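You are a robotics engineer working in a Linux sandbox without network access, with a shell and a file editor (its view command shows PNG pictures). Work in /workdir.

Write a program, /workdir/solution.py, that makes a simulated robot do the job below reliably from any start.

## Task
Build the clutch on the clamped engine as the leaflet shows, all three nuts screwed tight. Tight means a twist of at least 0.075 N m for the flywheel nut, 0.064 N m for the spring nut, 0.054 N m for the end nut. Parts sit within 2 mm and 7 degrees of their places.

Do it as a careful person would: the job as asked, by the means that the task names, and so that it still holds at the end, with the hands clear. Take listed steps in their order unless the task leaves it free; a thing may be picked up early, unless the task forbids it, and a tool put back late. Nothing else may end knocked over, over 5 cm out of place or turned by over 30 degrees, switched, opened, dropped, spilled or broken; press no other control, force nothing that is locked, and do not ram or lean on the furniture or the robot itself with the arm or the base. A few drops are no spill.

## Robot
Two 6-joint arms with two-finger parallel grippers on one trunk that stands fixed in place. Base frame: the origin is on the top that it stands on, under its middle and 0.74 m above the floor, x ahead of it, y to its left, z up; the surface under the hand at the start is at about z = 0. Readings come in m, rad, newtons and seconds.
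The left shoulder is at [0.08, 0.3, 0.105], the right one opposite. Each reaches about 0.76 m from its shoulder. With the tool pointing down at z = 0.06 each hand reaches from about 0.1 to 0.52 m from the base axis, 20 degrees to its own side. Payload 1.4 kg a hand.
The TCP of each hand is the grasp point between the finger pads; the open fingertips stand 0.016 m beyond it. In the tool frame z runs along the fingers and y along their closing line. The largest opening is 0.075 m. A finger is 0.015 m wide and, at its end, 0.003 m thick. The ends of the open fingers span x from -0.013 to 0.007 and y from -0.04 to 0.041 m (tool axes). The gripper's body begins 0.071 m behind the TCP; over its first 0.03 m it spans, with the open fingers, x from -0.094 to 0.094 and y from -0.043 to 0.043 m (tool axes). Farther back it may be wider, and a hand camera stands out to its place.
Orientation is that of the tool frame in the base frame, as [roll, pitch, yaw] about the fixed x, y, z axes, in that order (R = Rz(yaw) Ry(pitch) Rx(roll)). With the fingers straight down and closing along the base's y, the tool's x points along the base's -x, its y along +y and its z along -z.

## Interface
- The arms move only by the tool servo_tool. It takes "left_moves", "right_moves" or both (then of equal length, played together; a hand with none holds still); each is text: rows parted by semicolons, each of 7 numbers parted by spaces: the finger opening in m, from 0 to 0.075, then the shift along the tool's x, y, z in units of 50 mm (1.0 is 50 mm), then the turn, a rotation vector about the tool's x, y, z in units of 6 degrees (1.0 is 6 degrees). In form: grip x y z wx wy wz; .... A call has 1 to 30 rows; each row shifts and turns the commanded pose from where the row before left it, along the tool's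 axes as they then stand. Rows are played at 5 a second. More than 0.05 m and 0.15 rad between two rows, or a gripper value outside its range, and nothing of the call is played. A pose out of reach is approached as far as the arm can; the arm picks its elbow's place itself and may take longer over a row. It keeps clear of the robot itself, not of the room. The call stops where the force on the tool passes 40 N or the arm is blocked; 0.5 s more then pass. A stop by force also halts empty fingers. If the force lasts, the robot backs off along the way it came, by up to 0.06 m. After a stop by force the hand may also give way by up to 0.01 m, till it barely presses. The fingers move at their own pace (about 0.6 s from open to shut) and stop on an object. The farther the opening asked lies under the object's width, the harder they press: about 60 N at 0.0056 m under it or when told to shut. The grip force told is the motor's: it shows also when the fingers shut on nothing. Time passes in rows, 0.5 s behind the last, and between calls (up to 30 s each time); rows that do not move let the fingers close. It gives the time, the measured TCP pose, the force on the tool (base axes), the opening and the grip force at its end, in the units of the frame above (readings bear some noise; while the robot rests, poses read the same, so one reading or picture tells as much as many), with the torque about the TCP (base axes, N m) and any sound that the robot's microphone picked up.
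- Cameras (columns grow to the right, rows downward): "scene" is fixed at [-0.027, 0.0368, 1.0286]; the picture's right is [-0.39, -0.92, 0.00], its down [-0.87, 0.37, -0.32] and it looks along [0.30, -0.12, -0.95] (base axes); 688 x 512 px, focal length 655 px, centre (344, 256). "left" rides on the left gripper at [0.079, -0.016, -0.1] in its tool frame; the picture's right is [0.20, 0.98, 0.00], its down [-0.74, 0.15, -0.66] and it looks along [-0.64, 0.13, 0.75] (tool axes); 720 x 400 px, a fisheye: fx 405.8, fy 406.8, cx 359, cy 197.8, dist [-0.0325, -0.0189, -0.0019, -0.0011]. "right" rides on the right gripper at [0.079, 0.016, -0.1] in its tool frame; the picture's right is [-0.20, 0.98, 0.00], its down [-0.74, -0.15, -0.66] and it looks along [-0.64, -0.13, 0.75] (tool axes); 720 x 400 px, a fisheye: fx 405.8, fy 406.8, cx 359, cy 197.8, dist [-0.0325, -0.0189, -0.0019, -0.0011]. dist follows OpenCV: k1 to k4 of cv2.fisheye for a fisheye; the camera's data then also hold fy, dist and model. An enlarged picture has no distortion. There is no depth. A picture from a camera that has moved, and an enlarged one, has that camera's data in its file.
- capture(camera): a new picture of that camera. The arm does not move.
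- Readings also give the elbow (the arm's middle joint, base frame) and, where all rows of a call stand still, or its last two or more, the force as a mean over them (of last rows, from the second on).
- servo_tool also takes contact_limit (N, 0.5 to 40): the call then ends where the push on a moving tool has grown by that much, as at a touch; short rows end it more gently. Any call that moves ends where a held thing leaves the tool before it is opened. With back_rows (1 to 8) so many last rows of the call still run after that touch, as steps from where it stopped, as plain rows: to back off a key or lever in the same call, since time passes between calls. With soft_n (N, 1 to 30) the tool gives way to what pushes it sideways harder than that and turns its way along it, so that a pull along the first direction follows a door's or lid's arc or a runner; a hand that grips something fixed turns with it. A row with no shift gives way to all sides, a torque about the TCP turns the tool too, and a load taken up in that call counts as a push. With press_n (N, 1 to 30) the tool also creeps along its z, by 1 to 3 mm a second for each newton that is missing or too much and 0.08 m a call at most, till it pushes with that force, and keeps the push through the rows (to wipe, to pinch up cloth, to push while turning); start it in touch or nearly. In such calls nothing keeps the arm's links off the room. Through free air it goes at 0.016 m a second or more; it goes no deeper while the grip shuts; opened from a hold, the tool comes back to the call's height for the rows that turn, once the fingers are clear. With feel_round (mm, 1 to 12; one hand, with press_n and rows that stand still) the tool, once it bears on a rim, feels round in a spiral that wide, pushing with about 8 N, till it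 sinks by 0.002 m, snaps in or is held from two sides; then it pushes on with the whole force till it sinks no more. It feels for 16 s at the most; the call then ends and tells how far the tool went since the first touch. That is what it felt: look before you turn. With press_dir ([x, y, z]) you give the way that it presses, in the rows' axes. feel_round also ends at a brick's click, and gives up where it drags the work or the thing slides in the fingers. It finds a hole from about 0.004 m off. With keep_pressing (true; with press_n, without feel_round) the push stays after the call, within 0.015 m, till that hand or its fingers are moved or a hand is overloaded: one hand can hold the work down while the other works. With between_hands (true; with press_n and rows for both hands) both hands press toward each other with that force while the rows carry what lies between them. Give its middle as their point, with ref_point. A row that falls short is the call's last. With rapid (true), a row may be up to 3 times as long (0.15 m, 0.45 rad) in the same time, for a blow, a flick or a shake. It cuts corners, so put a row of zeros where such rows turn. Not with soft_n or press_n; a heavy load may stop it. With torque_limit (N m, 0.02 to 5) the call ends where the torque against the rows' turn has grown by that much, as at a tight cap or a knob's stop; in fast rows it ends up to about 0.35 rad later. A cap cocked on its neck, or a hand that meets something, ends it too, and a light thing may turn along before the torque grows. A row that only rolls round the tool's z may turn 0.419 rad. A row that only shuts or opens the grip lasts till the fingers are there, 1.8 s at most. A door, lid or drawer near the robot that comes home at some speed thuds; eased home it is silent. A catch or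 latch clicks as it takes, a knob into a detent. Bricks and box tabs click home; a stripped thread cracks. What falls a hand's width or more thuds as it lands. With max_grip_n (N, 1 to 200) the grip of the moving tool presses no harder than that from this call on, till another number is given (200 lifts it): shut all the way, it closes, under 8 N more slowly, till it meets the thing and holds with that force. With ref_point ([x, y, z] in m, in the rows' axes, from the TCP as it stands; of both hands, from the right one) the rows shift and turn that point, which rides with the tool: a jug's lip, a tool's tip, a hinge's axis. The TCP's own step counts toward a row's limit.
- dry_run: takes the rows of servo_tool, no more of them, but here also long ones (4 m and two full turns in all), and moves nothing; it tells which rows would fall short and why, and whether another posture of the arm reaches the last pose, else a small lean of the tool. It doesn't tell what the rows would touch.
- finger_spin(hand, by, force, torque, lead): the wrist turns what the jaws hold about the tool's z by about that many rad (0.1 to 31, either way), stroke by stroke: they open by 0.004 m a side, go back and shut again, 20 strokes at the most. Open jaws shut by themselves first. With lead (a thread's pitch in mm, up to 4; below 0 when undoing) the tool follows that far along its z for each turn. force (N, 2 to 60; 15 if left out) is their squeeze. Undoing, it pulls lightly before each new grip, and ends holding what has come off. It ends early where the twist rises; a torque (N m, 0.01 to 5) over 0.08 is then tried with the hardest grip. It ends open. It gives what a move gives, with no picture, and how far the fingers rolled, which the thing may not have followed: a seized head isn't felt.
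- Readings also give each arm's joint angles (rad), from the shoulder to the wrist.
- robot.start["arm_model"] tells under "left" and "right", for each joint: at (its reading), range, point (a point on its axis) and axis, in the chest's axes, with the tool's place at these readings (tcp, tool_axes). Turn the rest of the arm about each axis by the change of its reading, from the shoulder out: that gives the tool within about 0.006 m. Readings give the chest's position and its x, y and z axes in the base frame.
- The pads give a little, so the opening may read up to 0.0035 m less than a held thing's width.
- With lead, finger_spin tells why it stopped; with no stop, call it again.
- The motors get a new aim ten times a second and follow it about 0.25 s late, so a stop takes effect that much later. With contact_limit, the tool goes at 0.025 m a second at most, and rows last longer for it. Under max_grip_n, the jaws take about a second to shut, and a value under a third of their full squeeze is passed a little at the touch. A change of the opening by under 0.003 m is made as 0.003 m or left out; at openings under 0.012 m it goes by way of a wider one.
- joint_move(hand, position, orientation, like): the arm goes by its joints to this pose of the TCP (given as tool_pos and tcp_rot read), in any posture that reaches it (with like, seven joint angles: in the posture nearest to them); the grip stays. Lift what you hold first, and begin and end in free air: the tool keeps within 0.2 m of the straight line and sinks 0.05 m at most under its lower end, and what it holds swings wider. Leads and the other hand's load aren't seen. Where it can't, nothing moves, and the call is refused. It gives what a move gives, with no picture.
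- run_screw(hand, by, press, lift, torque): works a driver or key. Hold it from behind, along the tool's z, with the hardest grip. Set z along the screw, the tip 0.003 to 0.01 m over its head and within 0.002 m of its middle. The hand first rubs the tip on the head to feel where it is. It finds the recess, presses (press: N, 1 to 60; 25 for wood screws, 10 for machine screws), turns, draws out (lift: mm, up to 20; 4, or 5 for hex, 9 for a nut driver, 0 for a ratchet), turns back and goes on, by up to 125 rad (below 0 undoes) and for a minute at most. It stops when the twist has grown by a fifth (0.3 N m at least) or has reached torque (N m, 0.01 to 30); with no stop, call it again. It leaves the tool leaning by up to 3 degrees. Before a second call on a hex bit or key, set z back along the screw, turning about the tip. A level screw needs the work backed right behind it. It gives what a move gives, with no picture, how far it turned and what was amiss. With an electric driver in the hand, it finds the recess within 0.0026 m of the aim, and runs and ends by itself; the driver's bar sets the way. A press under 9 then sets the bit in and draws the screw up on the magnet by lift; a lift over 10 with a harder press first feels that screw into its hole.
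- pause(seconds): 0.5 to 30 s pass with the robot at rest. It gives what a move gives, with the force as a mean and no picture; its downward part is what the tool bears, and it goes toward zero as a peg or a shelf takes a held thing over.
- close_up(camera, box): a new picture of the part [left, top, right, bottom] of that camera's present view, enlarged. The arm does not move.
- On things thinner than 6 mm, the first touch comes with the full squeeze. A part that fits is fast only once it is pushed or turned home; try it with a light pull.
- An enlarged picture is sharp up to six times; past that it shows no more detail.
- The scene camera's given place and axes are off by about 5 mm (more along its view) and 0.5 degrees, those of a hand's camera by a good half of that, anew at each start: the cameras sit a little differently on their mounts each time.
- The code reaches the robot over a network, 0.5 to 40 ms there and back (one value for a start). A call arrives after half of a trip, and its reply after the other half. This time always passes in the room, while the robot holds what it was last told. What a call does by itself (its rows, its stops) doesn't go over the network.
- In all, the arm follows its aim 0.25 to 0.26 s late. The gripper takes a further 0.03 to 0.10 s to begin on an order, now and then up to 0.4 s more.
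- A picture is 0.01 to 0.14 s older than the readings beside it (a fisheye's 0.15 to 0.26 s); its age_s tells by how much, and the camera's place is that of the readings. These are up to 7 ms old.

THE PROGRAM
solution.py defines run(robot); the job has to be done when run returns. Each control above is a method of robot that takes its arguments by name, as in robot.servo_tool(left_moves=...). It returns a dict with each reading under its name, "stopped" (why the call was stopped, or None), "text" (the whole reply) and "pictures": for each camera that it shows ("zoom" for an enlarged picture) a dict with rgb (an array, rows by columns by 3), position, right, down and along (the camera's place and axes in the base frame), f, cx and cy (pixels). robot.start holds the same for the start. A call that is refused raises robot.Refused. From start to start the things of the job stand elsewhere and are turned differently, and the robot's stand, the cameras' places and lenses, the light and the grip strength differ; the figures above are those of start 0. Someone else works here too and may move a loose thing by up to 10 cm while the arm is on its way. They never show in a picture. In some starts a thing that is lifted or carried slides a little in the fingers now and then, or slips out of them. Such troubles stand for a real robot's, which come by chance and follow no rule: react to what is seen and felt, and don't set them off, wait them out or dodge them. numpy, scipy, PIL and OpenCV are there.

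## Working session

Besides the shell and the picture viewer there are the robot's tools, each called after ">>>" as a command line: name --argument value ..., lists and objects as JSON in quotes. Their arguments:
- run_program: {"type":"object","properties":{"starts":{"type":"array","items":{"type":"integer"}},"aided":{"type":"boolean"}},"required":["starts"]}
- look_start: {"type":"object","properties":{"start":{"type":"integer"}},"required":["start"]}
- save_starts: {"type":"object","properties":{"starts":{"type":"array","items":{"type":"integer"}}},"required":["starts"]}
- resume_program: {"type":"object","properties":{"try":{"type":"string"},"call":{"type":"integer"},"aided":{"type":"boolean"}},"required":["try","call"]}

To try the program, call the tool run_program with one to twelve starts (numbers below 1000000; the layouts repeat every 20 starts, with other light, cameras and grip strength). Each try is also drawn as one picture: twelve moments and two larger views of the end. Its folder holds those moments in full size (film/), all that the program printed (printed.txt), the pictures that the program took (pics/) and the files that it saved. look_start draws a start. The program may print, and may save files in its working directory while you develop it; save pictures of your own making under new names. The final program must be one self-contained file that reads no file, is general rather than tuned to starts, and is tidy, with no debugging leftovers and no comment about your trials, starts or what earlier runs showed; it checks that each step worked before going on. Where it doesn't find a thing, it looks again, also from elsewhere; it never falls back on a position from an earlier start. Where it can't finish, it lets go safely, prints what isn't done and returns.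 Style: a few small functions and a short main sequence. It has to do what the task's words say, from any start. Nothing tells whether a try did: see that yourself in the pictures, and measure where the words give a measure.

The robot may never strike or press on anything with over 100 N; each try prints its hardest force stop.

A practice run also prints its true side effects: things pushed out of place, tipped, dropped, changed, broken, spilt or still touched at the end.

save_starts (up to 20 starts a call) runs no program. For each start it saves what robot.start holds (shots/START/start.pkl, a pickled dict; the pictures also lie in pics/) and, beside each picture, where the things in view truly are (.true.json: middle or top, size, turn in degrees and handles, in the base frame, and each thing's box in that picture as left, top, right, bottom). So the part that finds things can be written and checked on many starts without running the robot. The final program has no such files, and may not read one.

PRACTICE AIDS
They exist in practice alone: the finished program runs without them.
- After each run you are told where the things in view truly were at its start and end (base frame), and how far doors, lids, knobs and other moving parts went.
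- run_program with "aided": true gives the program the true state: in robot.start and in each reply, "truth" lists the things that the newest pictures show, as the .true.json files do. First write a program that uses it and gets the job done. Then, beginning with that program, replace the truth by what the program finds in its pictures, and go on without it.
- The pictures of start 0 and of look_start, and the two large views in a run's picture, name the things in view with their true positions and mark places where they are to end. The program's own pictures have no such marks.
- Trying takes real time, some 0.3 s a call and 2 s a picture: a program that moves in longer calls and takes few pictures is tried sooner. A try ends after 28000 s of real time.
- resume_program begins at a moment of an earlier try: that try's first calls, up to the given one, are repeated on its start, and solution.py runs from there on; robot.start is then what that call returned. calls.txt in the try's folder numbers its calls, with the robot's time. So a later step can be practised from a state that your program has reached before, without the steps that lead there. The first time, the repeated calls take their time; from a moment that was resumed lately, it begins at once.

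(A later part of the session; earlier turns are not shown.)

View /workdir/v/a.png

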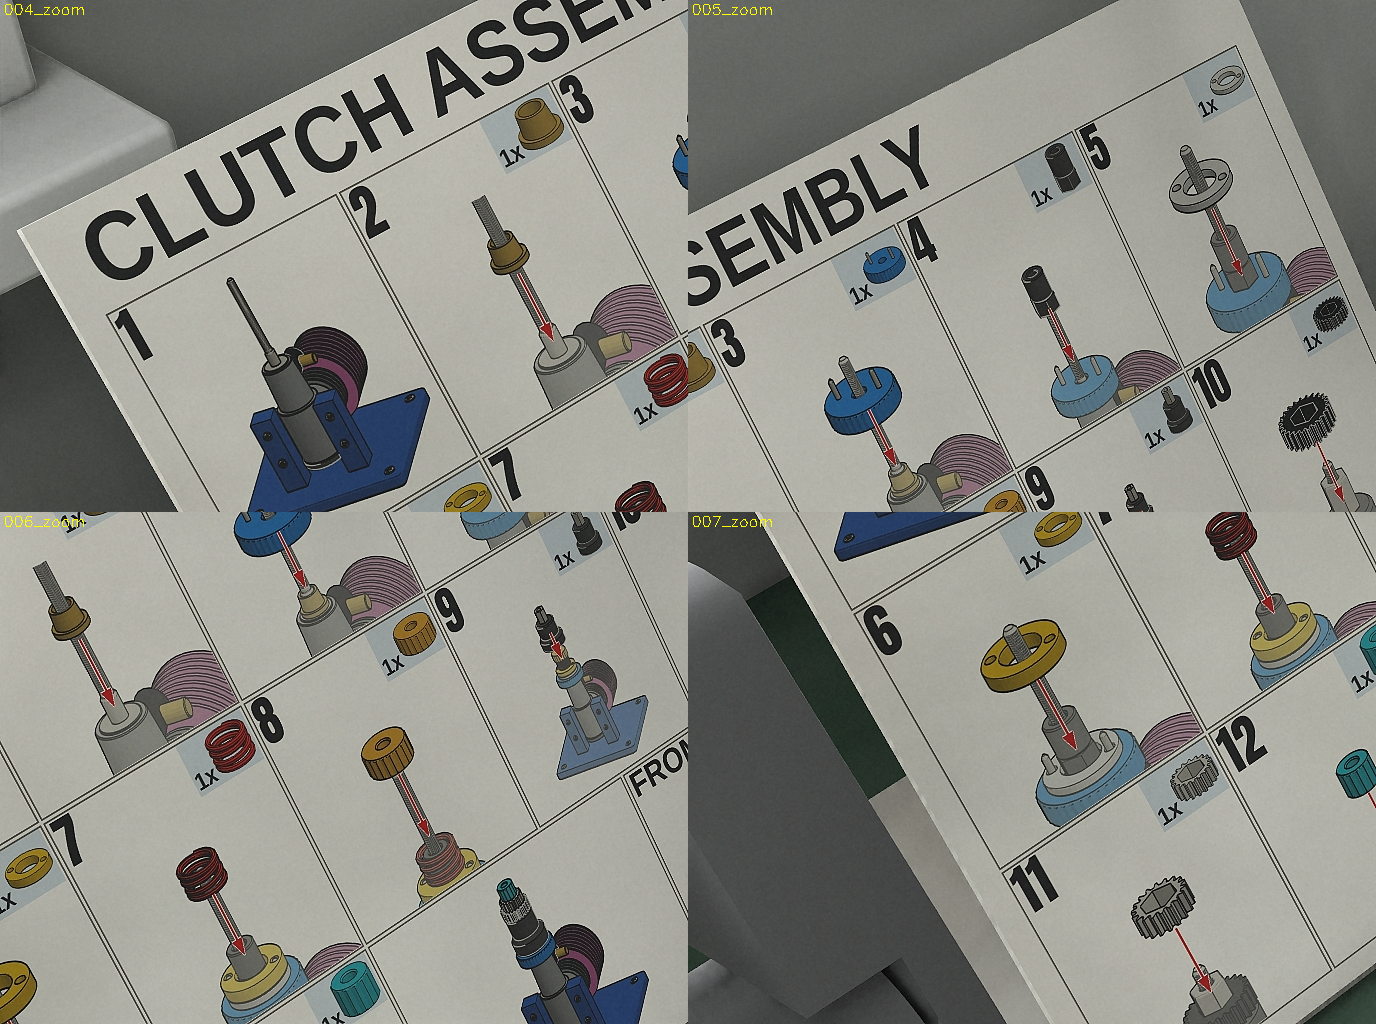

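View /workdir/v/b.png

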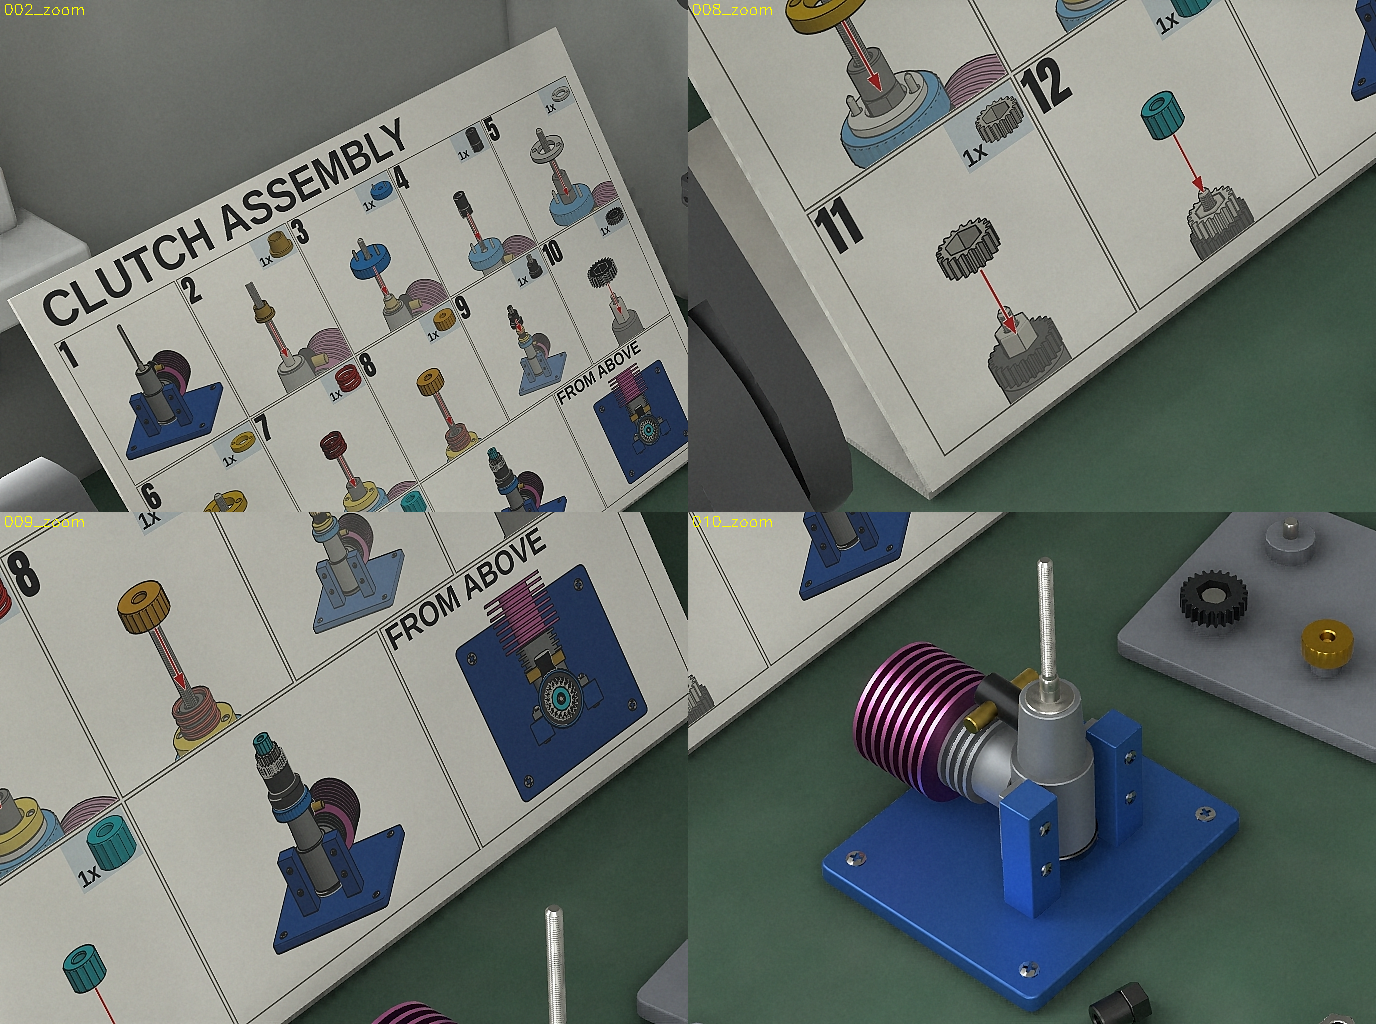

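```bash
cd /workdir; cat > kin.py <<'EOF'
import numpy as np
from scipy.spatial.transform import Rotation as Rot
def rv(v): return Rot.from_rotvec(v).as_matrix()
def lg(R): return Rot.from_matrix(R).as_rotvec()
def rpy(a): return Rot.from_euler('xyz',a).as_matrix()
IDX=[0,1,3,4,5,6]
class Kin:
    def __init__(s,m,chest=(0,0,0.105)):
        s.at=np.array(m['at'])[IDX]; s.rng=np.array(m['range'])[IDX]
        s.pt=np.array(m['point'])[IDX]+chest
        a=np.array(m['axis'])[IDX]; s.ax=a/np.linalg.norm(a,axis=1)[:,None]
        s.tcp=np.array(m['tcp'])+chest
        U,_,V=np.linalg.svd(np.array(m['tool_axes']).T); s.R0=U@V
    def fk(s,q,jac=False):
        R=np.eye(3); t=np.zeros(3); A=[];P=[]
        for i in range(6):
            A.append(R@s.ax[i]); P.append(R@s.pt[i]+t)
            Ri=rv(s.ax[i]*(q[i]-s.at[i]))
            t=R@(s.pt[i]-Ri@s.pt[i])+t; R=R@Ri
        p=R@s.tcp+t
        if jac:
            A=np.array(A);P=np.array(P)
            return p,R@s.R0,np.vstack([np.cross(A,p-P).T,A.T])
        return p,R@s.R0
    def ik(s,p,R,q0=None,lim=True):
        q=s.at.copy() if q0 is None else np.array(q0,float)
        for it in range(60):
            pp,RR,J=s.fk(q,True)
            e=np.r_[p-pp,0.2*lg(R@RR.T)]; J[3:]*=0.2
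            if np.linalg.norm(e)<1e-6: break
            d=np.linalg.solve(J.T@J+1e-5*np.eye(6),J.T@e)
            d*=min(1,0.4/np.abs(d).max())
            q=q+d
            if lim: q=np.clip(q,s.rng[:,0],s.rng[:,1])
        return q,np.linalg.norm(e)
DOWN=np.diag([-1.,1,-1])
def down(yaw): return rv([0,0,yaw])@DOWN
EOF
python3 -c "
from kin import *
import pickle
d=pickle.load(open('shots/0/start.pkl','rb'))
K=Kin(d['arm_model']['right'])
print(K.fk(np.array(d['right_joint angles'])[IDX]))
print(K.fk([-0.082, 0.169, 1.466, 1.527, 1.569, -0.077]))
for yaw in [0,0.8,1.57,2.0]:
  print('roll',yaw)
  for z in [0.01,0.03,0.06,0.09,0.12,0.13,0.14,0.15,0.16,0.17]:
    ok=[r for r in np.arange(0.05,0.6,0.01) if K.ik(np.array([0.06+r,-0.3,z]),down(yaw))[1]<1e-4]
    print('  ',z,(round(min(ok),2),round(max(ok),2)) if ok else None)
for s in [1,2,3]:
  d=pickle.load(open(f'shots/{s}/start.pkl','rb'))
  print(d['arm_model']['right']['point'],d['arm_model']['right']['tcp'], {k:v for k,v in d['pictures']['right'].items() if k!='rgb'})
"
```

```text
(array([ 0.39698194, -0.2965305 ,  0.12170759]), array([[-9.99702248e-01,  1.59542831e-04, -2.44005961e-02],
       [ 4.79827005e-05,  9.99989545e-01,  4.57254196e-03],
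       [ 2.44010705e-02,  4.57000967e-03, -9.99691804e-01]]))
(array([ 0.32281754, -0.324689  ,  0.17000859]), array([[-0.9997838 ,  0.00509692, -0.02015879],
       [ 0.00502927,  0.99998155,  0.00340548],
       [ 0.02017578,  0.00330336, -0.99979099]]))
roll 0
   0.01 (np.float64(0.05), np.float64(0.46))
   0.03 (np.float64(0.05), np.float64(0.46))
   0.06 (np.float64(0.05), np.float64(0.44))
   0.09 (np.float64(0.05), np.float64(0.42))
   0.12 (np.float64(0.06), np.float64(0.39))
   0.13 (np.float64(0.07), np.float64(0.37))
   0.14 (np.float64(0.09), np.float64(0.36))
   0.15 (np.float64(0.11), np.float64(0.34))
   0.16 (np.float64(0.13), np.float64(0.32))
   0.17 (np.float64(0.16), np.float64(0.29))
roll 0.8
   0.01 (np.float64(0.05), np.float64(0.48))
   0.03 (np.float64(0.05), np.float64(0.47))
   0.06 (np.float64(0.05), np.float64(0.45))
   0.09 (np.float64(0.05), np.float64(0.43))
   0.12 (np.float64(0.07), np.float64(0.4))
   0.13 (np.float64(0.08), np.float64(0.38))
   0.14 (np.float64(0.1), np.float64(0.37))
   0.15 (np.float64(0.12), np.float64(0.35))
   0.16 (np.float64(0.14), np.float64(0.33))
   0.17 (np.float64(0.17), np.float64(0.3))
roll 1.57
   0.01 (np.float64(0.05), np.float64(0.51))
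   0.03 (np.float64(0.05), np.float64(0.5))
   0.06 (np.float64(0.05), np.float64(0.48))
   0.09 (np.float64(0.06), np.float64(0.46))
   0.12 (np.float64(0.09), np.float64(0.43))
   0.13 (np.float64(0.11), np.float64(0.41))
   0.14 (np.float64(0.12), np.float64(0.4))
   0.15 (np.float64(0.14), np.float64(0.38))
   0.16 (np.float64(0.16), np.float64(0.36))
   0.17 (np.float64(0.19), np.float64(0.33))
roll 2.0
   0.01 (np.float64(0.05), np.float64(0.53))
   0.03 (np.float64(0.05), np.float64(0.52))
   0.06 (np.float64(0.05), np.float64(0.5))
   0.09 (np.float64(0.08), np.float64(0.48))
   0.12 (np.float64(0.11), np.float64(0.45))
   0.13 (np.float64(0.13), np.float64(0.43))
   0.14 (np.float64(0.14), np.float64(0.42))
   0.15 (np.float64(0.16), np.float64(0.4))
   0.16 (np.float64(0.18), np.float64(0.38))
   0.17 (np.float64(0.21), np.float64(0.35))
[[0.06, -0.3, -0.0409], [0.08, -0.2998, 0.0], [0.08, -0.2998, 0.0], [0.1946, -0.299, 0.2379], [0.4461, -0.2971, 0.2567], [0.4844, -0.2968, 0.182], [0.4443, -0.2969, 0.1474]] [0.3981, -0.2965, 0.0172] {'position': array([ 0.3211, -0.2811,  0.2239]), 'right': array([0.2001, 0.9798, 0.0018]), 'down': array([ 0.7499, -0.1544,  0.6433]), 'along': array([ 0.6306, -0.1274, -0.7656]), 'f': 405.8, 'cx': 359.0, 'cy': 197.8, 'fy': 406.8, 'dist': array([-0.0325, -0.0189, -0.0019, -0.0011]), 'model': 'fisheye', 'age_s': 0.174}
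[[0.06, -0.3, -0.0409], [0.08, -0.2998, 0.0], [0.08, -0.2998, 0.0], [0.1954, -0.2991, 0.2375], [0.447, -0.2974, 0.2561], [0.4846, -0.2972, 0.1811], [0.4443, -0.2974, 0.1468]] [0.397, -0.2968, 0.0169] {'position': array([ 0.3209, -0.2806,  0.2242]), 'right': array([ 0.2052,  0.9787, -0.0041]), 'down': array([ 0.7549, -0.1555,  0.6371]), 'along': array([ 0.6229, -0.1339, -0.7707]), 'f': 405.8, 'cx': 359.0, 'cy': 197.8, 'fy': 406.8, 'dist': array([-0.0325, -0.0189, -0.0019, -0.0011]), 'model': 'fisheye', 'age_s': 0.19}
[[0.06, -0.3, -0.0409], [0.08, -0.2998, 0.0], [0.08, -0.2998, 0.0], [0.1952, -0.299, 0.2376], [0.4467, -0.2973, 0.2562], [0.4844, -0.2971, 0.1813], [0.444, -0.2972, 0.147]] [0.3968, -0.2966, 0.0171] {'position': array([ 0.3205, -0.2805,  0.2244]), 'right': array([ 2.031e-01,  9.792e-01, -6.000e-04]), 'down': array([ 0.7548, -0.1561,  0.6371]), 'along': array([ 0.6237, -0.1298, -0.7708]), 'f': 405.8, 'cx': 359.0, 'cy': 197.8, 'fy': 406.8, 'dist': array([-0.0325, -0.0189, -0.0019, -0.0011]), 'model': 'fisheye', 'age_s': 0.247}
```

```bash
cd /workdir; cat > solution.py <<'EOF'
import numpy as np, cv2, json, time
from kin import *
np.set_printoptions(precision=4,suppress=True,linewidth=200)
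def run(robot):
    r=robot.pause(seconds=1.0)
    print(r['text'])
    K=Kin(robot.start['arm_model']['right'])
    def st(r): return np.array(r['right_tool_pos']), rpy(r['right_tcp_rot'])
    p,R=st(r)
    def mv(d,w=(0,0,0),n=1,still=0,**k):
        nonlocal p,R
        d=np.array(d,float)/1000; w=np.radians(w)
        dt=R.T@d; wt=R.T@w
        rows=[f"0.04 {' '.join(f'{x:.5f}' for x in np.r_[dt/0.05/n,wt/np.radians(6)/n])}"]*n+['0.04 0 0 0 0 0 0']*still
        t0=time.time()
        r=robot.servo_tool(right_moves='; '.join(rows),**k)
        p2,R2=st(r)
        print(f"t={r['t']:.1f} real={time.time()-t0:.2f} cmd",d*1000,np.degrees(w),'got',(p2-p)*1000,np.round(np.degrees(lg(R2@R.T)),2),'q',np.array(r['right_joint angles'])[IDX],'F',r['right_wrist_force'],r['stopped'])
        p,R=p2,R2
        return r
    mv([0,0,0]); mv([0,0,0],still=5)
    mv([-80,80,-20],n=4)
    mv([0,0,0]); mv([0,0,0],still=5)
    for ax in range(3):
        for s in (1,-1):
            for i in range(8):
                d=np.zeros(3); d[ax]=s
                mv(d)
    for ax in range(3):
        for s in (10,-10,3,-3):
            d=np.zeros(3); d[ax]=s
            mv(d)
    for ax in range(3):
        for s in (1,1,1,-1,-1,-1):
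            d=np.zeros(3); d[ax]=s
            r=mv([0,0,0],d)
    print(r['text'])
EOF
```

```text
(no output)
```

>>> run_program --starts '[7]'

```text
start 7: the program crashed; ended at 0 s after 0 calls; force stops 0; side effects: none; picture: runs/004_start7/film.png
truly, at the start (base frame, m): brass collet middle [0.16, 0.067, 0.021], turned -61.0 degrees; blue flywheel middle [0.416, -0.092, 0.008], turned 131.0 degrees; pressure plate middle [0.164, 0.015, 0.019], turned 14.0 degrees; yellow clutch shoe middle [0.267, -0.272, 0.02], turned 27.0 degrees; clutch spring middle [0.428, 0.158, 0.005], turned 138.0 degrees; two-speed clutch bell middle [0.152, -0.109, 0.021], turned -124.0 degrees; large pinion middle [0.366, -0.285, 0.021], turned 127.0 degrees; small pinion middle [0.264, 0.023, 0.021], turned 164.0 degrees; flywheel nut middle [0.159, -0.25, 0.007], turned -132.0 degrees; spring nut middle [0.316, -0.279, 0.021], turned -98.0 degrees; end nut middle [0.21, 0.071, 0.022], turned -86.0 degrees; long coil spring middle [0.377, 0.288, 0.034], turned -20.0 degrees; short coil spring middle [0.329, 0.288, 0.032], turned 120.0 degrees; thick spring collar middle [0.377, 0.338, 0.016], turned -90.0 degrees; thin spring collar middle [0.329, 0.338, 0.013], turned -90.0 degrees; spring cup middle [0.377, 0.388, 0.015], turned -90.0 degrees
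truly, at the end (base frame, m): brass collet middle [0.16, 0.067, 0.021], turned -61.0 degrees; blue flywheel middle [0.416, -0.092, 0.008], turned 131.0 degrees; pressure plate middle [0.164, 0.015, 0.019], turned 14.0 degrees; yellow clutch shoe middle [0.267, -0.272, 0.02], turned 27.0 degrees; clutch spring middle [0.428, 0.158, 0.005], turned 138.0 degrees; two-speed clutch bell middle [0.152, -0.109, 0.021], turned -124.0 degrees; large pinion middle [0.366, -0.285, 0.021], turned 127.0 degrees; small pinion middle [0.264, 0.023, 0.021], turned 164.0 degrees; flywheel nut middle [0.159, -0.25, 0.007], turned -132.0 degrees; spring nut middle [0.316, -0.279, 0.021], turned -98.0 degrees; end nut middle [0.21, 0.071, 0.022], turned -86.0 degrees; long coil spring middle [0.377, 0.288, 0.034], turned -20.0 degrees; short coil spring middle [0.329, 0.288, 0.032], turned 120.0 degrees; thick spring collar middle [0.377, 0.338, 0.016], turned -90.0 degrees; thin spring collar middle [0.329, 0.338, 0.013], turned -90.0 degrees; spring cup middle [0.377, 0.388, 0.015], turned -90.0 degrees
Traceback (most recent call last):
  File "solution.py", line 2, in <module>
    from kin import *
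ModuleNotFoundError: No module named 'kin'
```

```bash
cd /workdir; cat runs/004_start7/printed.txt
```

```text
Traceback (most recent call last):
  File "solution.py", line 2, in <module>
    from kin import *
ModuleNotFoundError: No module named 'kin'
```

```bash
cd /workdir; mkdir -p exp; grep -v '^from kin import' solution.py > exp/e1.py; cat kin.py exp/e1.py > solution.py
```

```text
(no output)
```

>>> run_program --starts '[7]'

```text
start 7: the program ran to its end; ended at 65 s after 84 calls; force stops 0; side effects: none; picture: runs/005_start7/film.png
truly, at the start (base frame, m): brass collet middle [0.16, 0.067, 0.021], turned -61.0 degrees; blue flywheel middle [0.416, -0.092, 0.008], turned 131.0 degrees; pressure plate middle [0.164, 0.015, 0.019], turned 14.0 degrees; yellow clutch shoe middle [0.267, -0.272, 0.02], turned 27.0 degrees; clutch spring middle [0.428, 0.158, 0.005], turned 138.0 degrees; two-speed clutch bell middle [0.152, -0.109, 0.021], turned -124.0 degrees; large pinion middle [0.366, -0.285, 0.021], turned 127.0 degrees; small pinion middle [0.264, 0.023, 0.021], turned 164.0 degrees; flywheel nut middle [0.159, -0.25, 0.007], turned -132.0 degrees; spring nut middle [0.316, -0.279, 0.021], turned -98.0 degrees; end nut middle [0.21, 0.071, 0.022], turned -86.0 degrees; long coil spring middle [0.377, 0.288, 0.034], turned -20.0 degrees; short coil spring middle [0.329, 0.288, 0.032], turned 120.0 degrees; thick spring collar middle [0.377, 0.338, 0.016], turned -90.0 degrees; thin spring collar middle [0.329, 0.338, 0.013], turned -90.0 degrees; spring cup middle [0.377, 0.388, 0.015], turned -90.0 degrees
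truly, at the end (base frame, m): brass collet middle [0.16, 0.067, 0.021], turned -61.0 degrees; blue flywheel middle [0.416, -0.092, 0.008], turned 131.0 degrees; pressure plate middle [0.164, 0.015, 0.019], turned 14.0 degrees; yellow clutch shoe middle [0.267, -0.272, 0.02], turned 27.0 degrees; clutch spring middle [0.428, 0.158, 0.005], turned 138.0 degrees; two-speed clutch bell middle [0.152, -0.109, 0.021], turned -124.0 degrees; large pinion middle [0.366, -0.285, 0.021], turned 127.0 degrees; small pinion middle [0.264, 0.023, 0.021], turned 164.0 degrees; flywheel nut middle [0.159, -0.25, 0.007], turned -132.0 degrees; spring nut middle [0.316, -0.279, 0.021], turned -98.0 degrees; end nut middle [0.21, 0.071, 0.022], turned -86.0 degrees; long coil spring middle [0.377, 0.288, 0.034], turned -20.0 degrees; short coil spring middle [0.329, 0.288, 0.032], turned 120.0 degrees; thick spring collar middle [0.377, 0.338, 0.016], turned -90.0 degrees; thin spring collar middle [0.329, 0.338, 0.013], turned -90.0 degrees; clutch parts board middle [0.313, -0.304, 0.012], turned -98.0 degrees
-0.23  0.97  0.01] q [0.264 0.188 1.717 1.274 1.557 0.26 ] F [-3.2, -0.3, -0.9] None
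t=57.3 real=0.30 cmd [0. 0. 0.] [0. 1. 0.] got [ 0.4 -0.1 -0.1] [ 0.11  0.69 -0.18] q [0.26  0.201 1.707 1.285 1.553 0.258] F [-1.5, 0.3, -2.1] None
t=58.0 real=0.19 cmd [0. 0. 0.] [0. 1. 0.] got [-0.2  0.5  0.4] [-0.    1.2  -0.01] q [0.26  0.22  1.686 1.307 1.546 0.258] F [-3.5, -0.4, -1.7] None
t=58.7 real=0.21 cmd [0. 0. 0.] [ 0. -1.  0.] got [ 0.1  1.  -0.7] [-0.11 -0.52  0.31] q [0.264 0.215 1.693 1.297 1.552 0.258] F [4.3, 1.7, 1.0] None
t=59.5 real=0.22 cmd [0. 0. 0.] [ 0. -1.  0.] got [ 0.  -0.6  0.7] [ 0.12 -0.97 -0.01] q [0.264 0.199 1.707 1.283 1.553 0.258] F [5.2, 0.5, 1.2] None
t=60.3 real=0.20 cmd [0. 0. 0.] [ 0. -1.  0.] got [ 0.5 -0.9 -0.1] [-0.11 -0.75 -0.11] q [0.264 0.187 1.717 1.271 1.559 0.26 ] F [5.8, 1.5, 2.3] None
t=61.0 real=0.18 cmd [0. 0. 0.] [0. 0. 1.] got [-0.1  0.1 -0.2] [ 0.   -0.17  0.57] q [0.265 0.185 1.721 1.267 1.56  0.251] F [1.0, -0.5, -0.5] None
t=61.7 real=0.18 cmd [0. 0. 0.] [0. 0. 1.] got [ 0.  -0.1 -0.5] [ 0.   -0.11  0.63] q [0.267 0.183 1.724 1.264 1.56  0.243] F [1.7, 0.2, 0.5] None
t=62.4 real=0.32 cmd [0. 0. 0.] [0. 0. 1.] got [-0.2  0.   0.3] [ 0.   -0.06  1.09] q [0.271 0.183 1.724 1.264 1.56  0.227] F [1.9, -0.3, 0.4] None
t=63.1 real=0.19 cmd [0. 0. 0.] [ 0.  0. -1.] got [0.  0.1 0.2] [ 0.   -0.11 -0.23] q [0.271 0.182 1.724 1.264 1.56  0.23 ] F [4.0, 0.9, 0.4] None
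t=63.9 real=0.18 cmd [0. 0. 0.] [ 0.  0. -1.] got [-0.2  0.3  0. ] [-0.01  0.23 -0.86] q [0.269 0.182 1.724 1.265 1.56  0.244] F [1.1, -0.5, 1.0] None
t=64.6 real=0.19 cmd [0. 0. 0.] [ 0.  0. -1.] got [ 0.3 -0.4  0. ] [ 0.   -0.06 -0.92] q [0.265 0.182 1.724 1.265 1.56  0.257] F [-1.8, 0.8, -0.8] None
t: 64.6
left_tool_pos: [0.3974, 0.2964, 0.1164]
left_tcp_rot: [-3.136, -0.012, 3.14]
left_wrist_force: [-0.8, 0.1, -0.2]
left_torque: [0.03, -0.02, -0.02]
left_grip_width: 0.075
left_finger_force: 0.3
left_joint angles: [0.007, 0.44, 0.0, 1.323, 1.391, 1.566, 0.005]
left_elbow: [0.192, 0.2992, 0.3439]
right_tool_pos: [0.3167, -0.217, 0.1018]
right_tcp_rot: [3.138, -0.031, -3.133]
right_wrist_force: [-1.8, 0.8, -0.8]
right_torque: [0.01, 0.0, 0.04]
right_grip_width: 0.04
right_finger_force: 0.1
right_joint angles: [0.265, 0.182, 0.0, 1.724, 1.265, 1.56, 0.257]
right_elbow: [0.125, -0.2819, 0.3651]
right joints allow a turn about the tool's z of: [1.745, -2.443]
chest position: [-0.0001, -0.0, 0.105]
chest axes: [[1.0, 0.0, 0.0], [0.0, 1.0, 0.0], [0.0, 0.0, 1.0]]
```

```bash
cd /workdir; cat runs/005_start7/printed.txt
```

```text
t: 1.6
left_tool_pos: [0.3974, 0.2963, 0.1164]
left_tcp_rot: [-3.136, -0.012, 3.14]
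left_wrist_force: [0.2, -1.1, 0.0]
left_mean force: [-0.07, -0.12, -0.09]
left_torque: [-0.01, -0.03, -0.04]
left_grip_width: 0.075
left_finger_force: 0.0
left_joint angles: [0.007, 0.44, 0.0, 1.323, 1.391, 1.566, 0.007]
left_elbow: [0.192, 0.2992, 0.3439]
right_tool_pos: [0.3966, -0.2967, 0.1221]
right_tcp_rot: [3.138, -0.026, -3.138]
right_wrist_force: [0.2, 0.3, -0.5]
right_mean force: [0.02, 0.05, 0.0]
right_torque: [0.0, -0.01, 0.0]
right_grip_width: 0.075
right_finger_force: 0.1
right_joint angles: [0.007, 0.452, 0.0, 1.285, 1.431, 1.567, 0.003]
right_elbow: [0.1949, -0.2991, 0.342]
chest position: [-0.0001, -0.0, 0.105]
chest axes: [[1.0, 0.0, 0.0], [0.0, 1.0, 0.0], [0.0, 0.0, 1.0]]
t=2.5 real=0.27 cmd [0. 0. 0.] [0. 0. 0.] got [0.  0.1 0. ] [0. 0. 0.] q [0.007 0.452 1.285 1.431 1.566 0.003] F [0.3, 0.0, 0.4] None
t=4.2 real=0.38 cmd [0. 0. 0.] [0. 0. 0.] got [0. 0. 0.] [0. 0. 0.] q [0.007 0.452 1.285 1.431 1.567 0.003] F [0.7, -0.4, -0.4] None
t=5.5 real=0.35 cmd [-80.  80. -20.] [0. 0. 0.] got [-78.4  78.8 -20.2] [-0.12  0.23  0.  ] q [0.262 0.187 1.717 1.265 1.562 0.258] F [0.2, -2.1, 0.7] None
t=6.2 real=0.31 cmd [0. 0. 0.] [0. 0. 0.] got [-0.2 -0.1  0. ] [-0.    0.06  0.  ] q [0.262 0.187 1.717 1.267 1.562 0.258] F [2.1, -0.5, 2.5] None
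t=8.0 real=0.37 cmd [0. 0. 0.] [0. 0. 0.] got [-0.1  0.1  0. ] [0. 0. 0.] q [0.262 0.187 1.719 1.267 1.562 0.258] F [2.1, -0.5, 1.1] None
t=8.7 real=0.20 cmd [1. 0. 0.] [0. 0. 0.] got [ 0.2 -0.6  0. ] [-0.11 -0.   -0.11] q [0.26  0.187 1.717 1.267 1.562 0.258] F [-2.8, 0.4, -0.8] None
t=9.4 real=0.20 cmd [1. 0. 0.] [0. 0. 0.] got [-0.6  0.7 -0.3] [-0.    0.11  0.11] q [0.262 0.187 1.719 1.267 1.562 0.258] F [-0.8, -0.8, -1.1] None
t=10.1 real=0.19 cmd [1. 0. 0.] [0. 0. 0.] got [ 0.1 -0.1  0. ] [0. 0. 0.] q [0.262 0.187 1.719 1.267 1.562 0.258] F [-1.3, 0.0, -0.8] None
t=10.9 real=0.20 cmd [1. 0. 0.] [0. 0. 0.] got [1.1 0.2 0.3] [ 0.11 -0.11 -0.12] q [0.262 0.19  1.714 1.267 1.562 0.258] F [-2.0, -0.1, -0.2] None
t=11.6 real=0.31 cmd [1. 0. 0.] [0. 0. 0.] got [1.  0.2 0.3] [ 0.   -0.06  0.11] q [0.262 0.194 1.71  1.267 1.562 0.258] F [-2.4, -1.2, -1.9] None
t=12.3 real=0.19 cmd [1. 0. 0.] [0. 0. 0.] got [1.1 0.4 0.3] [ 0.   -0.11  0.  ] q [0.262 0.195 1.705 1.267 1.562 0.258] F [-1.7, -0.5, 0.0] None
t=13.0 real=0.21 cmd [1. 0. 0.] [0. 0. 0.] got [ 0.7 -0.3  0. ] [-0.   -0.   -0.11] q [0.26  0.197 1.703 1.267 1.562 0.258] F [-1.2, 0.1, -1.1] None
t=13.8 real=0.20 cmd [1. 0. 0.] [0. 0. 0.] got [1.6 0.5 0. ] [ 0.   -0.11  0.  ] q [0.26  0.202 1.696 1.269 1.562 0.258] F [-3.3, -0.6, -1.2] None
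t=14.5 real=0.20 cmd [-1.  0.  0.] [0. 0. 0.] got [0.1 0.2 0. ] [ 0.   -0.11  0.11] q [0.26  0.202 1.696 1.267 1.562 0.258] F [-0.2, 1.1, -1.2] None
t=15.2 real=0.20 cmd [-1.  0.  0.] [0. 0. 0.] got [-0.6 -0.3 -0.5] [-0.    0.23 -0.11] q [0.26  0.201 1.698 1.267 1.562 0.258] F [1.5, 0.4, 0.7] None
t=15.9 real=0.20 cmd [-1.  0.  0.] [0. 0. 0.] got [-0.2  0.  -0.1] [0. 0. 0.] q [0.26  0.201 1.7   1.267 1.562 0.258] F [1.4, -0.6, 0.7] None
t=16.6 real=0.28 cmd [-1.  0.  0.] [0. 0. 0.] got [-1.  -0.3 -0.4] [-0.    0.11  0.11] q [0.26  0.197 1.705 1.267 1.562 0.258] F [1.6, 0.7, 1.7] None
t=17.4 real=0.20 cmd [-1.  0.  0.] [0. 0. 0.] got [-1.5  0.3  0. ] [0. 0. 0.] q [0.262 0.194 1.712 1.265 1.562 0.26 ] F [1.4, -0.6, 0.5] None
t=18.1 real=0.19 cmd [-1.  0.  0.] [0. 0. 0.] got [-0.1 -0.6  0.8] [ 0.   -0.11 -0.11] q [0.262 0.19  1.712 1.265 1.562 0.258] F [1.4, -0.1, 0.8] None
t=18.8 real=0.19 cmd [-1.  0.  0.] [0. 0. 0.] got [-1.4  0.1 -0.7] [-0.    0.11  0.11] q [0.262 0.188 1.717 1.265 1.562 0.258] F [2.5, -0.4, 0.2] None
t=19.5 real=0.21 cmd [-1.  0.  0.] [0. 0. 0.] got [-1.5  0.1  0. ] [-0.    0.11 -0.  ] q [0.264 0.183 1.724 1.264 1.562 0.26 ] F [1.6, 0.1, 0.3] None
t=20.2 real=0.20 cmd [0. 1. 0.] [0. 0. 0.] got [-0.1  0.7  0. ] [-0.11 -0.    0.  ] q [0.265 0.183 1.724 1.265 1.562 0.264] F [1.0, -2.3, -2.0] None
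t=21.0 real=0.20 cmd [0. 1. 0.] [0. 0. 0.] got [ 0.   0.5 -0.2] [0. 0. 0.] q [0.267 0.185 1.724 1.264 1.562 0.264] F [0.3, -0.4, 0.1] None
t=21.7 real=0.28 cmd [0. 1. 0.] [0. 0. 0.] got [-0.5  0.6  0. ] [0. 0. 0.] q [0.269 0.185 1.724 1.264 1.562 0.267] F [0.8, -0.1, -0.2] None
t=22.4 real=0.21 cmd [0. 1. 0.] [0. 0. 0.] got [-0.3  1.6 -0.2] [0. 0. 0.] q [0.274 0.185 1.723 1.264 1.562 0.271] F [0.2, -1.3, -1.1] None
t=23.1 real=0.22 cmd [0. 1. 0.] [0. 0. 0.] got [-0.3  1.1  0.2] [0. 0. 0.] q [0.279 0.185 1.723 1.264 1.562 0.274] F [-0.3, -0.2, 0.0] None
t=24.0 real=0.24 cmd [0. 1. 0.] [0. 0. 0.] got [0.3 0.8 0.4] [ 0.11 -0.11 -0.  ] q [0.281 0.185 1.721 1.264 1.562 0.278] F [0.1, 0.1, 0.1] None
t=24.7 real=0.23 cmd [0. 1. 0.] [0. 0. 0.] got [ 0.   0.9 -0.1] [0. 0. 0.] q [0.284 0.185 1.723 1.264 1.562 0.279] F [0.8, -0.4, -0.2] None
t=25.4 real=0.22 cmd [0. 1. 0.] [0. 0. 0.] got [0.3 0.9 0.8] [ 0.   -0.11  0.11] q [0.286 0.185 1.717 1.265 1.562 0.283] F [-1.2, -1.5, -0.4] None
t=26.1 real=0.22 cmd [ 0. -1.  0.] [0. 0. 0.] got [0. 0. 0.] [ 0.   -0.06 -0.11] q [0.286 0.185 1.719 1.264 1.562 0.283] F [-0.1, -0.6, -0.8] None
t=26.8 real=0.29 cmd [ 0. -1.  0.] [0. 0. 0.] got [ 0.2 -0.5 -0.1] [-0.   -0.   -0.11] q [0.284 0.185 1.719 1.264 1.562 0.283] F [-0.2, 0.6, 0.9] None
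t=27.6 real=0.19 cmd [ 0. -1.  0.] [0. 0. 0.] got [ 0.  -0.2  0. ] [0. 0. 0.] q [0.284 0.185 1.719 1.264 1.562 0.283] F [0.3, -0.3, 0.6] None
t=28.3 real=0.18 cmd [ 0. -1.  0.] [0. 0. 0.] got [ 0.3 -0.9  0.1] [0.   0.   0.11] q [0.281 0.183 1.719 1.264 1.562 0.278] F [2.8, 1.6, 0.8] None
t=29.0 real=0.18 cmd [ 0. -1.  0.] [0. 0. 0.] got [ 0.3 -1.1 -0.1] [-0.    0.06 -0.11] q [0.278 0.183 1.719 1.264 1.562 0.274] F [1.8, 0.8, 0.5] None
t=29.7 real=0.18 cmd [ 0. -1.  0.] [0. 0. 0.] got [0. 0. 0.] [0. 0. 0.] q [0.278 0.183 1.719 1.264 1.562 0.274] F [1.7, 0.2, 0.9] None
t=30.4 real=0.18 cmd [ 0. -1.  0.] [0. 0. 0.] got [ 0.2 -1.3  0. ] [0. 0. 0.] q [0.274 0.183 1.719 1.264 1.562 0.271] F [1.9, 1.2, 0.9] None
t=31.2 real=0.18 cmd [ 0. -1.  0.] [0. 0. 0.] got [ 0.1 -0.9 -0.3] [0. 0. 0.] q [0.269 0.183 1.719 1.264 1.562 0.267] F [2.1, 0.9, 0.4] None
t=31.9 real=0.26 cmd [0. 0. 1.] [0. 0. 0.] got [-0.1 -0.1  0.3] [ 0.   -0.11  0.  ] q [0.269 0.183 1.719 1.264 1.562 0.267] F [2.3, 0.4, -0.2] None
t=32.6 real=0.19 cmd [0. 0. 1.] [0. 0. 0.] got [-0.6 -0.6  0.4] [-0.    0.23 -0.  ] q [0.269 0.183 1.719 1.269 1.562 0.267] F [-0.8, 0.1, -2.2] None
t=33.3 real=1.06 cmd [0. 0. 1.] [0. 0. 0.] got [ 0.1 -0.1  0.1] [0. 0. 0.] q [0.269 0.183 1.719 1.267 1.562 0.265] F [-0.4, -0.8, -1.5] None
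t=34.1 real=0.21 cmd [0. 0. 1.] [0. 0. 0.] got [-0.9 -0.5  0.4] [-0.06  0.17  0.  ] q [0.267 0.182 1.719 1.272 1.562 0.265] F [-0.4, 0.1, -1.2] None
t=34.8 real=0.21 cmd [0. 0. 1.] [0. 0. 0.] got [-0.2  0.2  0.9] [0.   0.   0.11] q [0.269 0.182 1.716 1.276 1.562 0.265] F [0.1, 0.6, -0.6] None
t=35.5 real=0.20 cmd [0. 0. 1.] [0. 0. 0.] got [0.  0.7 1.2] [ 0.   -0.11  0.11] q [0.271 0.18  1.712 1.279 1.562 0.265] F [1.7, 0.0, -3.2] None
t=36.2 real=0.22 cmd [0. 0. 1.] [0. 0. 0.] got [ 0.6 -0.7  1.4] [ 0.06 -0.06 -0.12] q [0.267 0.182 1.705 1.285 1.562 0.265] F [-0.3, 0.7, -0.5] None
t=37.0 real=0.32 cmd [0. 0. 1.] [0. 0. 0.] got [0.2 0.1 0.7] [-0.    0.06  0.  ] q [0.269 0.18  1.703 1.286 1.562 0.265] F [-0.4, -1.0, -1.3] None
t=37.8 real=0.22 cmd [ 0.  0. -1.] [0. 0. 0.] got [0.5 0.4 0.2] [ 0.   -0.17  0.  ] q [0.269 0.18  1.702 1.286 1.562 0.265] F [3.1, -0.2, 0.5] None
t=38.5 real=0.20 cmd [ 0.  0. -1.] [0. 0. 0.] got [-0.1  0.2 -0.1] [0. 0. 0.] q [0.269 0.182 1.703 1.285 1.562 0.265] F [2.5, 0.7, 2.0] None
t=39.2 real=0.20 cmd [ 0.  0. -1.] [0. 0. 0.] got [-0.1 -0.2  0.1] [0. 0. 0.] q [0.269 0.18  1.702 1.285 1.562 0.265] F [1.3, 0.6, -0.8] None
t=39.9 real=0.20 cmd [ 0.  0. -1.] [0. 0. 0.] got [ 0.2  0.  -0.5] [0. 0. 0.] q [0.269 0.182 1.703 1.283 1.562 0.265] F [1.0, -0.5, -0.1] None
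t=40.7 real=0.20 cmd [ 0.  0. -1.] [0. 0. 0.] got [-0.2 -0.7 -1.1] [0. 0. 0.] q [0.267 0.18  1.709 1.279 1.562 0.264] F [2.3, 1.3, 1.3] None
t=41.4 real=0.19 cmd [ 0.  0. -1.] [0. 0. 0.] got [ 0.7  0.  -0.5] [ 0.   -0.06  0.  ] q [0.267 0.18  1.71  1.276 1.562 0.264] F [4.8, 2.2, 2.2] None
t=42.1 real=0.31 cmd [ 0.  0. -1.] [0. 0. 0.] got [-0.7  0.3 -1.5] [-0.    0.06 -0.  ] q [0.269 0.18  1.717 1.271 1.562 0.264] F [1.2, 0.0, 0.6] None
t=42.8 real=0.18 cmd [ 0.  0. -1.] [0. 0. 0.] got [ 0.   0.  -1.3] [0. 0. 0.] q [0.267 0.18  1.721 1.265 1.562 0.264] F [1.4, 0.0, 1.0] None
t=43.5 real=0.20 cmd [10.  0.  0.] [0. 0. 0.] got [ 7.  -0.4 -1. ] [-0.    0.11 -0.  ] q [0.26  0.208 1.693 1.269 1.562 0.258] F [-0.4, 1.0, -1.7] None
t=44.3 real=0.20 cmd [-10.   0.   0.] [0. 0. 0.] got [-6.5 -0.2 -0.4] [0. 0. 0.] q [0.265 0.185 1.724 1.262 1.562 0.26 ] F [3.4, 1.0, 1.8] None
t=45.0 real=0.19 cmd [3. 0. 0.] [0. 0. 0.] got [ 0.5 -0.2  0.3] [0. 0. 0.] q [0.264 0.185 1.721 1.264 1.562 0.26 ] F [-2.1, -0.5, -1.3] None
t=45.7 real=0.19 cmd [-3.  0.  0.] [0. 0. 0.] got [-0.3  0.2 -0.1] [0. 0. 0.] q [0.265 0.185 1.723 1.262 1.562 0.262] F [2.7, 0.8, 1.9] None
t=46.4 real=0.21 cmd [ 0. 10.  0.] [0. 0. 0.] got [-2.   8.6  0.7] [ 0.   -0.11  0.  ] q [0.293 0.185 1.719 1.264 1.562 0.29 ] F [-4.4, -2.1, -1.7] None
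t=47.2 real=0.33 cmd [  0. -10.   0.] [0. 0. 0.] got [ 1.5 -7.  -0.5] [0. 0. 0.] q [0.271 0.183 1.723 1.264 1.562 0.267] F [2.3, 2.3, 0.8] None
t=47.9 real=0.20 cmd [0. 3. 0.] [0. 0. 0.] got [-0.5  1.2  0. ] [-0.    0.11  0.11] q [0.276 0.183 1.723 1.264 1.562 0.271] F [-0.8, 0.1, -0.5] None
t=48.6 real=0.20 cmd [ 0. -3.  0.] [0. 0. 0.] got [ 0.2 -2.1 -0.3] [ 0.   -0.   -0.11] q [0.269 0.183 1.724 1.264 1.562 0.265] F [-2.8, -0.5, -1.3] None
t=49.3 real=0.21 cmd [ 0.  0. 10.] [0. 0. 0.] got [-0.7 -0.1  7.8] [-0.13  0.17  0.  ] q [0.269 0.18  1.696 1.295 1.562 0.265] F [0.4, 0.2, -0.3] None
t=50.0 real=0.21 cmd [  0.   0. -10.] [0. 0. 0.] got [ 0.9 -0.2 -6.7] [ 0.13 -0.4  -0.  ] q [0.267 0.18  1.723 1.264 1.562 0.264] F [5.6, 3.5, 2.0] None
t=50.8 real=0.21 cmd [0. 0. 3.] [0. 0. 0.] got [-1.3  0.3  0.1] [-0.12  0.29  0.06] q [0.269 0.18  1.723 1.269 1.562 0.264] F [-2.4, -2.2, -2.8] None
t=51.5 real=0.20 cmd [ 0.  0. -3.] [0. 0. 0.] got [1.3 0.2 0. ] [ 0.12 -0.29 -0.06] q [0.269 0.18  1.721 1.264 1.562 0.264] F [0.1, -0.2, 0.3] None
t=52.2 real=0.30 cmd [0. 0. 0.] [1. 0. 0.] got [ 0.  -0.1 -1.4] [ 0.74  0.23 -0.02] q [0.262 0.18  1.73  1.258 1.55  0.258] F [1.8, 2.0, 1.1] None
t=52.9 real=0.18 cmd [0. 0. 0.] [1. 0. 0.] got [-0.2 -0.3  0.7] [ 1.26  0.12 -0.04] q [0.25  0.176 1.731 1.255 1.527 0.246] F [2.6, 1.4, 0.3] None
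t=53.7 real=0.18 cmd [0. 0. 0.] [1. 0. 0.] got [ 0.1  0.  -0.6] [ 0.63  0.06 -0.02] q [0.244 0.175 1.735 1.251 1.517 0.241] F [1.8, 1.9, 1.7] None
t=54.4 real=0.18 cmd [0. 0. 0.] [-1.  0.  0.] got [-0.1 -0.2 -0.2] [-0.63 -0.12  0.02] q [0.248 0.176 1.735 1.251 1.527 0.246] F [1.4, -0.2, -0.5] None
t=55.1 real=0.18 cmd [0. 0. 0.] [-1.  0.  0.] got [-0.3 -0.2 -0.2] [-0.92 -0.06  0.03] q [0.257 0.176 1.735 1.253 1.543 0.253] F [-1.4, -0.4, 0.2] None
t=55.8 real=0.18 cmd [0. 0. 0.] [-1.  0.  0.] got [0. 0. 0.] [-0.74 -0.29  0.02] q [0.264 0.175 1.735 1.255 1.557 0.26 ] F [1.1, -1.0, 0.0] None
t=56.5 real=0.20 cmd [0. 0. 0.] [0. 1. 0.] got [-0.3 -0.3  0.8] [-0.23  0.97  0.01] q [0.264 0.188 1.717 1.274 1.557 0.26 ] F [-3.2, -0.3, -0.9] None
t=57.3 real=0.30 cmd [0. 0. 0.] [0. 1. 0.] got [ 0.4 -0.1 -0.1] [ 0.11  0.69 -0.18] q [0.26  0.201 1.707 1.285 1.553 0.258] F [-1.5, 0.3, -2.1] None
t=58.0 real=0.19 cmd [0. 0. 0.] [0. 1. 0.] got [-0.2  0.5  0.4] [-0.    1.2  -0.01] q [0.26  0.22  1.686 1.307 1.546 0.258] F [-3.5, -0.4, -1.7] None
t=58.7 real=0.21 cmd [0. 0. 0.] [ 0. -1.  0.] got [ 0.1  1.  -0.7] [-0.11 -0.52  0.31] q [0.264 0.215 1.693 1.297 1.552 0.258] F [4.3, 1.7, 1.0] None
t=59.5 real=0.22 cmd [0. 0. 0.] [ 0. -1.  0.] got [ 0.  -0.6  0.7] [ 0.12 -0.97 -0.01] q [0.264 0.199 1.707 1.283 1.553 0.258] F [5.2, 0.5, 1.2] None
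t=60.3 real=0.20 cmd [0. 0. 0.] [ 0. -1.  0.] got [ 0.5 -0.9 -0.1] [-0.11 -0.75 -0.11] q [0.264 0.187 1.717 1.271 1.559 0.26 ] F [5.8, 1.5, 2.3] None
t=61.0 real=0.18 cmd [0. 0. 0.] [0. 0. 1.] got [-0.1  0.1 -0.2] [ 0.   -0.17  0.57] q [0.265 0.185 1.721 1.267 1.56  0.251] F [1.0, -0.5, -0.5] None
t=61.7 real=0.18 cmd [0. 0. 0.] [0. 0. 1.] got [ 0.  -0.1 -0.5] [ 0.   -0.11  0.63] q [0.267 0.183 1.724 1.264 1.56  0.243] F [1.7, 0.2, 0.5] None
t=62.4 real=0.32 cmd [0. 0. 0.] [0. 0. 1.] got [-0.2  0.   0.3] [ 0.   -0.06  1.09] q [0.271 0.183 1.724 1.264 1.56  0.227] F [1.9, -0.3, 0.4] None
t=63.1 real=0.19 cmd [0. 0. 0.] [ 0.  0. -1.] got [0.  0.1 0.2] [ 0.   -0.11 -0.23] q [0.271 0.182 1.724 1.264 1.56  0.23 ] F [4.0, 0.9, 0.4] None
t=63.9 real=0.18 cmd [0. 0. 0.] [ 0.  0. -1.] got [-0.2  0.3  0. ] [-0.01  0.23 -0.86] q [0.269 0.182 1.724 1.265 1.56  0.244] F [1.1, -0.5, 1.0] None
t=64.6 real=0.19 cmd [0. 0. 0.] [ 0.  0. -1.] got [ 0.3 -0.4  0. ] [ 0.   -0.06 -0.92] q [0.265 0.182 1.724 1.265 1.56  0.257] F [-1.8, 0.8, -0.8] None
t: 64.6
left_tool_pos: [0.3974, 0.2964, 0.1164]
left_tcp_rot: [-3.136, -0.012, 3.14]
left_wrist_force: [-0.8, 0.1, -0.2]
left_torque: [0.03, -0.02, -0.02]
left_grip_width: 0.075
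left_finger_force: 0.3
left_joint angles: [0.007, 0.44, 0.0, 1.323, 1.391, 1.566, 0.005]
left_elbow: [0.192, 0.2992, 0.3439]
right_tool_pos: [0.3167, -0.217, 0.1018]
right_tcp_rot: [3.138, -0.031, -3.133]
right_wrist_force: [-1.8, 0.8, -0.8]
right_torque: [0.01, 0.0, 0.04]
right_grip_width: 0.04
right_finger_force: 0.1
right_joint angles: [0.265, 0.182, 0.0, 1.724, 1.265, 1.56, 0.257]
right_elbow: [0.125, -0.2819, 0.3651]
right joints allow a turn about the tool's z of: [1.745, -2.443]
chest position: [-0.0001, -0.0, 0.105]
chest axes: [[1.0, 0.0, 0.0], [0.0, 1.0, 0.0], [0.0, 0.0, 1.0]]
```

```bash
cd /workdir; cat > cam.py <<'EOF'
import numpy as np, cv2, json
class Cam:
    def __init__(s,p,rgb=None):
        s.c=np.array(p['position'],float)
        U,_,V=np.linalg.svd(np.array([p['right'],p['down'],p['along']],float).T); s.R=U@V
        s.f=np.array([p['f'],p.get('fy',p['f'])]); s.pp=np.array([p['cx'],p['cy']],float)
        s.k=np.array(p['dist']) if p.get('model')=='fisheye' else None
        s.rgb=p.get('rgb',rgb)
    def pix(s,X):
        X=np.asarray(X,float)
        if s.k is None: return X[...,:2]/X[...,2:]*s.f+s.pp
        r=np.maximum(np.linalg.norm(X[...,:2],axis=-1,keepdims=True),1e-12); t=np.arctan2(r,X[...,2:]); t2=t*t
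        return X[...,:2]/r*t*(1+t2*(s.k[0]+t2*(s.k[1]+t2*(s.k[2]+t2*s.k[3]))))*s.f+s.pp
    def proj(s,P): return s.pix((np.asarray(P,float)-s.c)@s.R)
    def dirs(s,uv):
        m=(np.asarray(uv,float)-s.pp)/s.f
        if s.k is None:
            d=np.concatenate([m,np.ones(m.shape[:-1]+(1,))],-1); return d/np.linalg.norm(d,axis=-1,keepdims=True)
        td=np.maximum(np.linalg.norm(m,axis=-1,keepdims=True),1e-12); t=td.copy()
        for _ in range(8):
            t2=t*t; t=td/(1+t2*(s.k[0]+t2*(s.k[1]+t2*(s.k[2]+t2*s.k[3]))))
        return np.concatenate([m/td*np.sin(t),np.cos(t)],-1)
    def ray(s,uv): return s.dirs(uv)@s.R.T
    def plane(s,uv,z):
        d=s.ray(uv); return s.c+d*((z-s.c[2])/d[...,2:])
def load(path):
    return Cam(json.load(open(path+'.json')),cv2.imread(path+'.png')[:,:,::-1])
EOF
python3 -c "
from cam import *
c=load('runs/003_start5/pics/010_zoom')
sc=np.array([[168,346],[341,458],[517,302]])
P=c.plane(sc,0.008);print(P, np.linalg.norm(P[0]-P[1]),np.linalg.norm(P[1]-P[2]))
for z in [0.07,0.075,0.08]: print(c.plane([361,190],z))
for z in [0.12,0.125,0.13,0.135]: print(c.plane([357,48],z))
c=load('shots/7/pics/000_scene')
print(c.plane([[352,182],[403,177],[407,222],[353,227]],0.008))
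"; cat runs/003_start5/pics/010_zoom.json
```

```text
[[ 0.33839375 -0.03904297  0.008     ]
 [ 0.25656392 -0.03807097  0.008     ]
 [ 0.25645062 -0.13349744  0.008     ]] 0.08183560649193704 0.0954265399289885
[ 0.29363544 -0.0938512   0.07      ]
[ 0.29005516 -0.0899337   0.075     ]
[ 0.28647488 -0.0860162   0.08      ]
[ 0.30434305 -0.10629386  0.12      ]
[ 0.30040827 -0.10198293  0.125     ]
[ 0.29647349 -0.097672    0.13      ]
[ 0.29253871 -0.09336107  0.135     ]
[[ 0.34347733 -0.03803007  0.008     ]
 [ 0.33832814 -0.13294908  0.008     ]
 [ 0.25356741 -0.12603949  0.008     ]
 [ 0.25960624 -0.02667542  0.008     ]]
{"position": [-0.2119, 0.4593, 0.776], "right": [-0.7764, -0.6303, 0.0], "down": [-0.4137, 0.5096, -0.7545], "along": [0.4755, -0.5858, -0.6563], "f": 3001.0, "cx": 489.1, "cy": 68.3, "age_s": 0.121}
```

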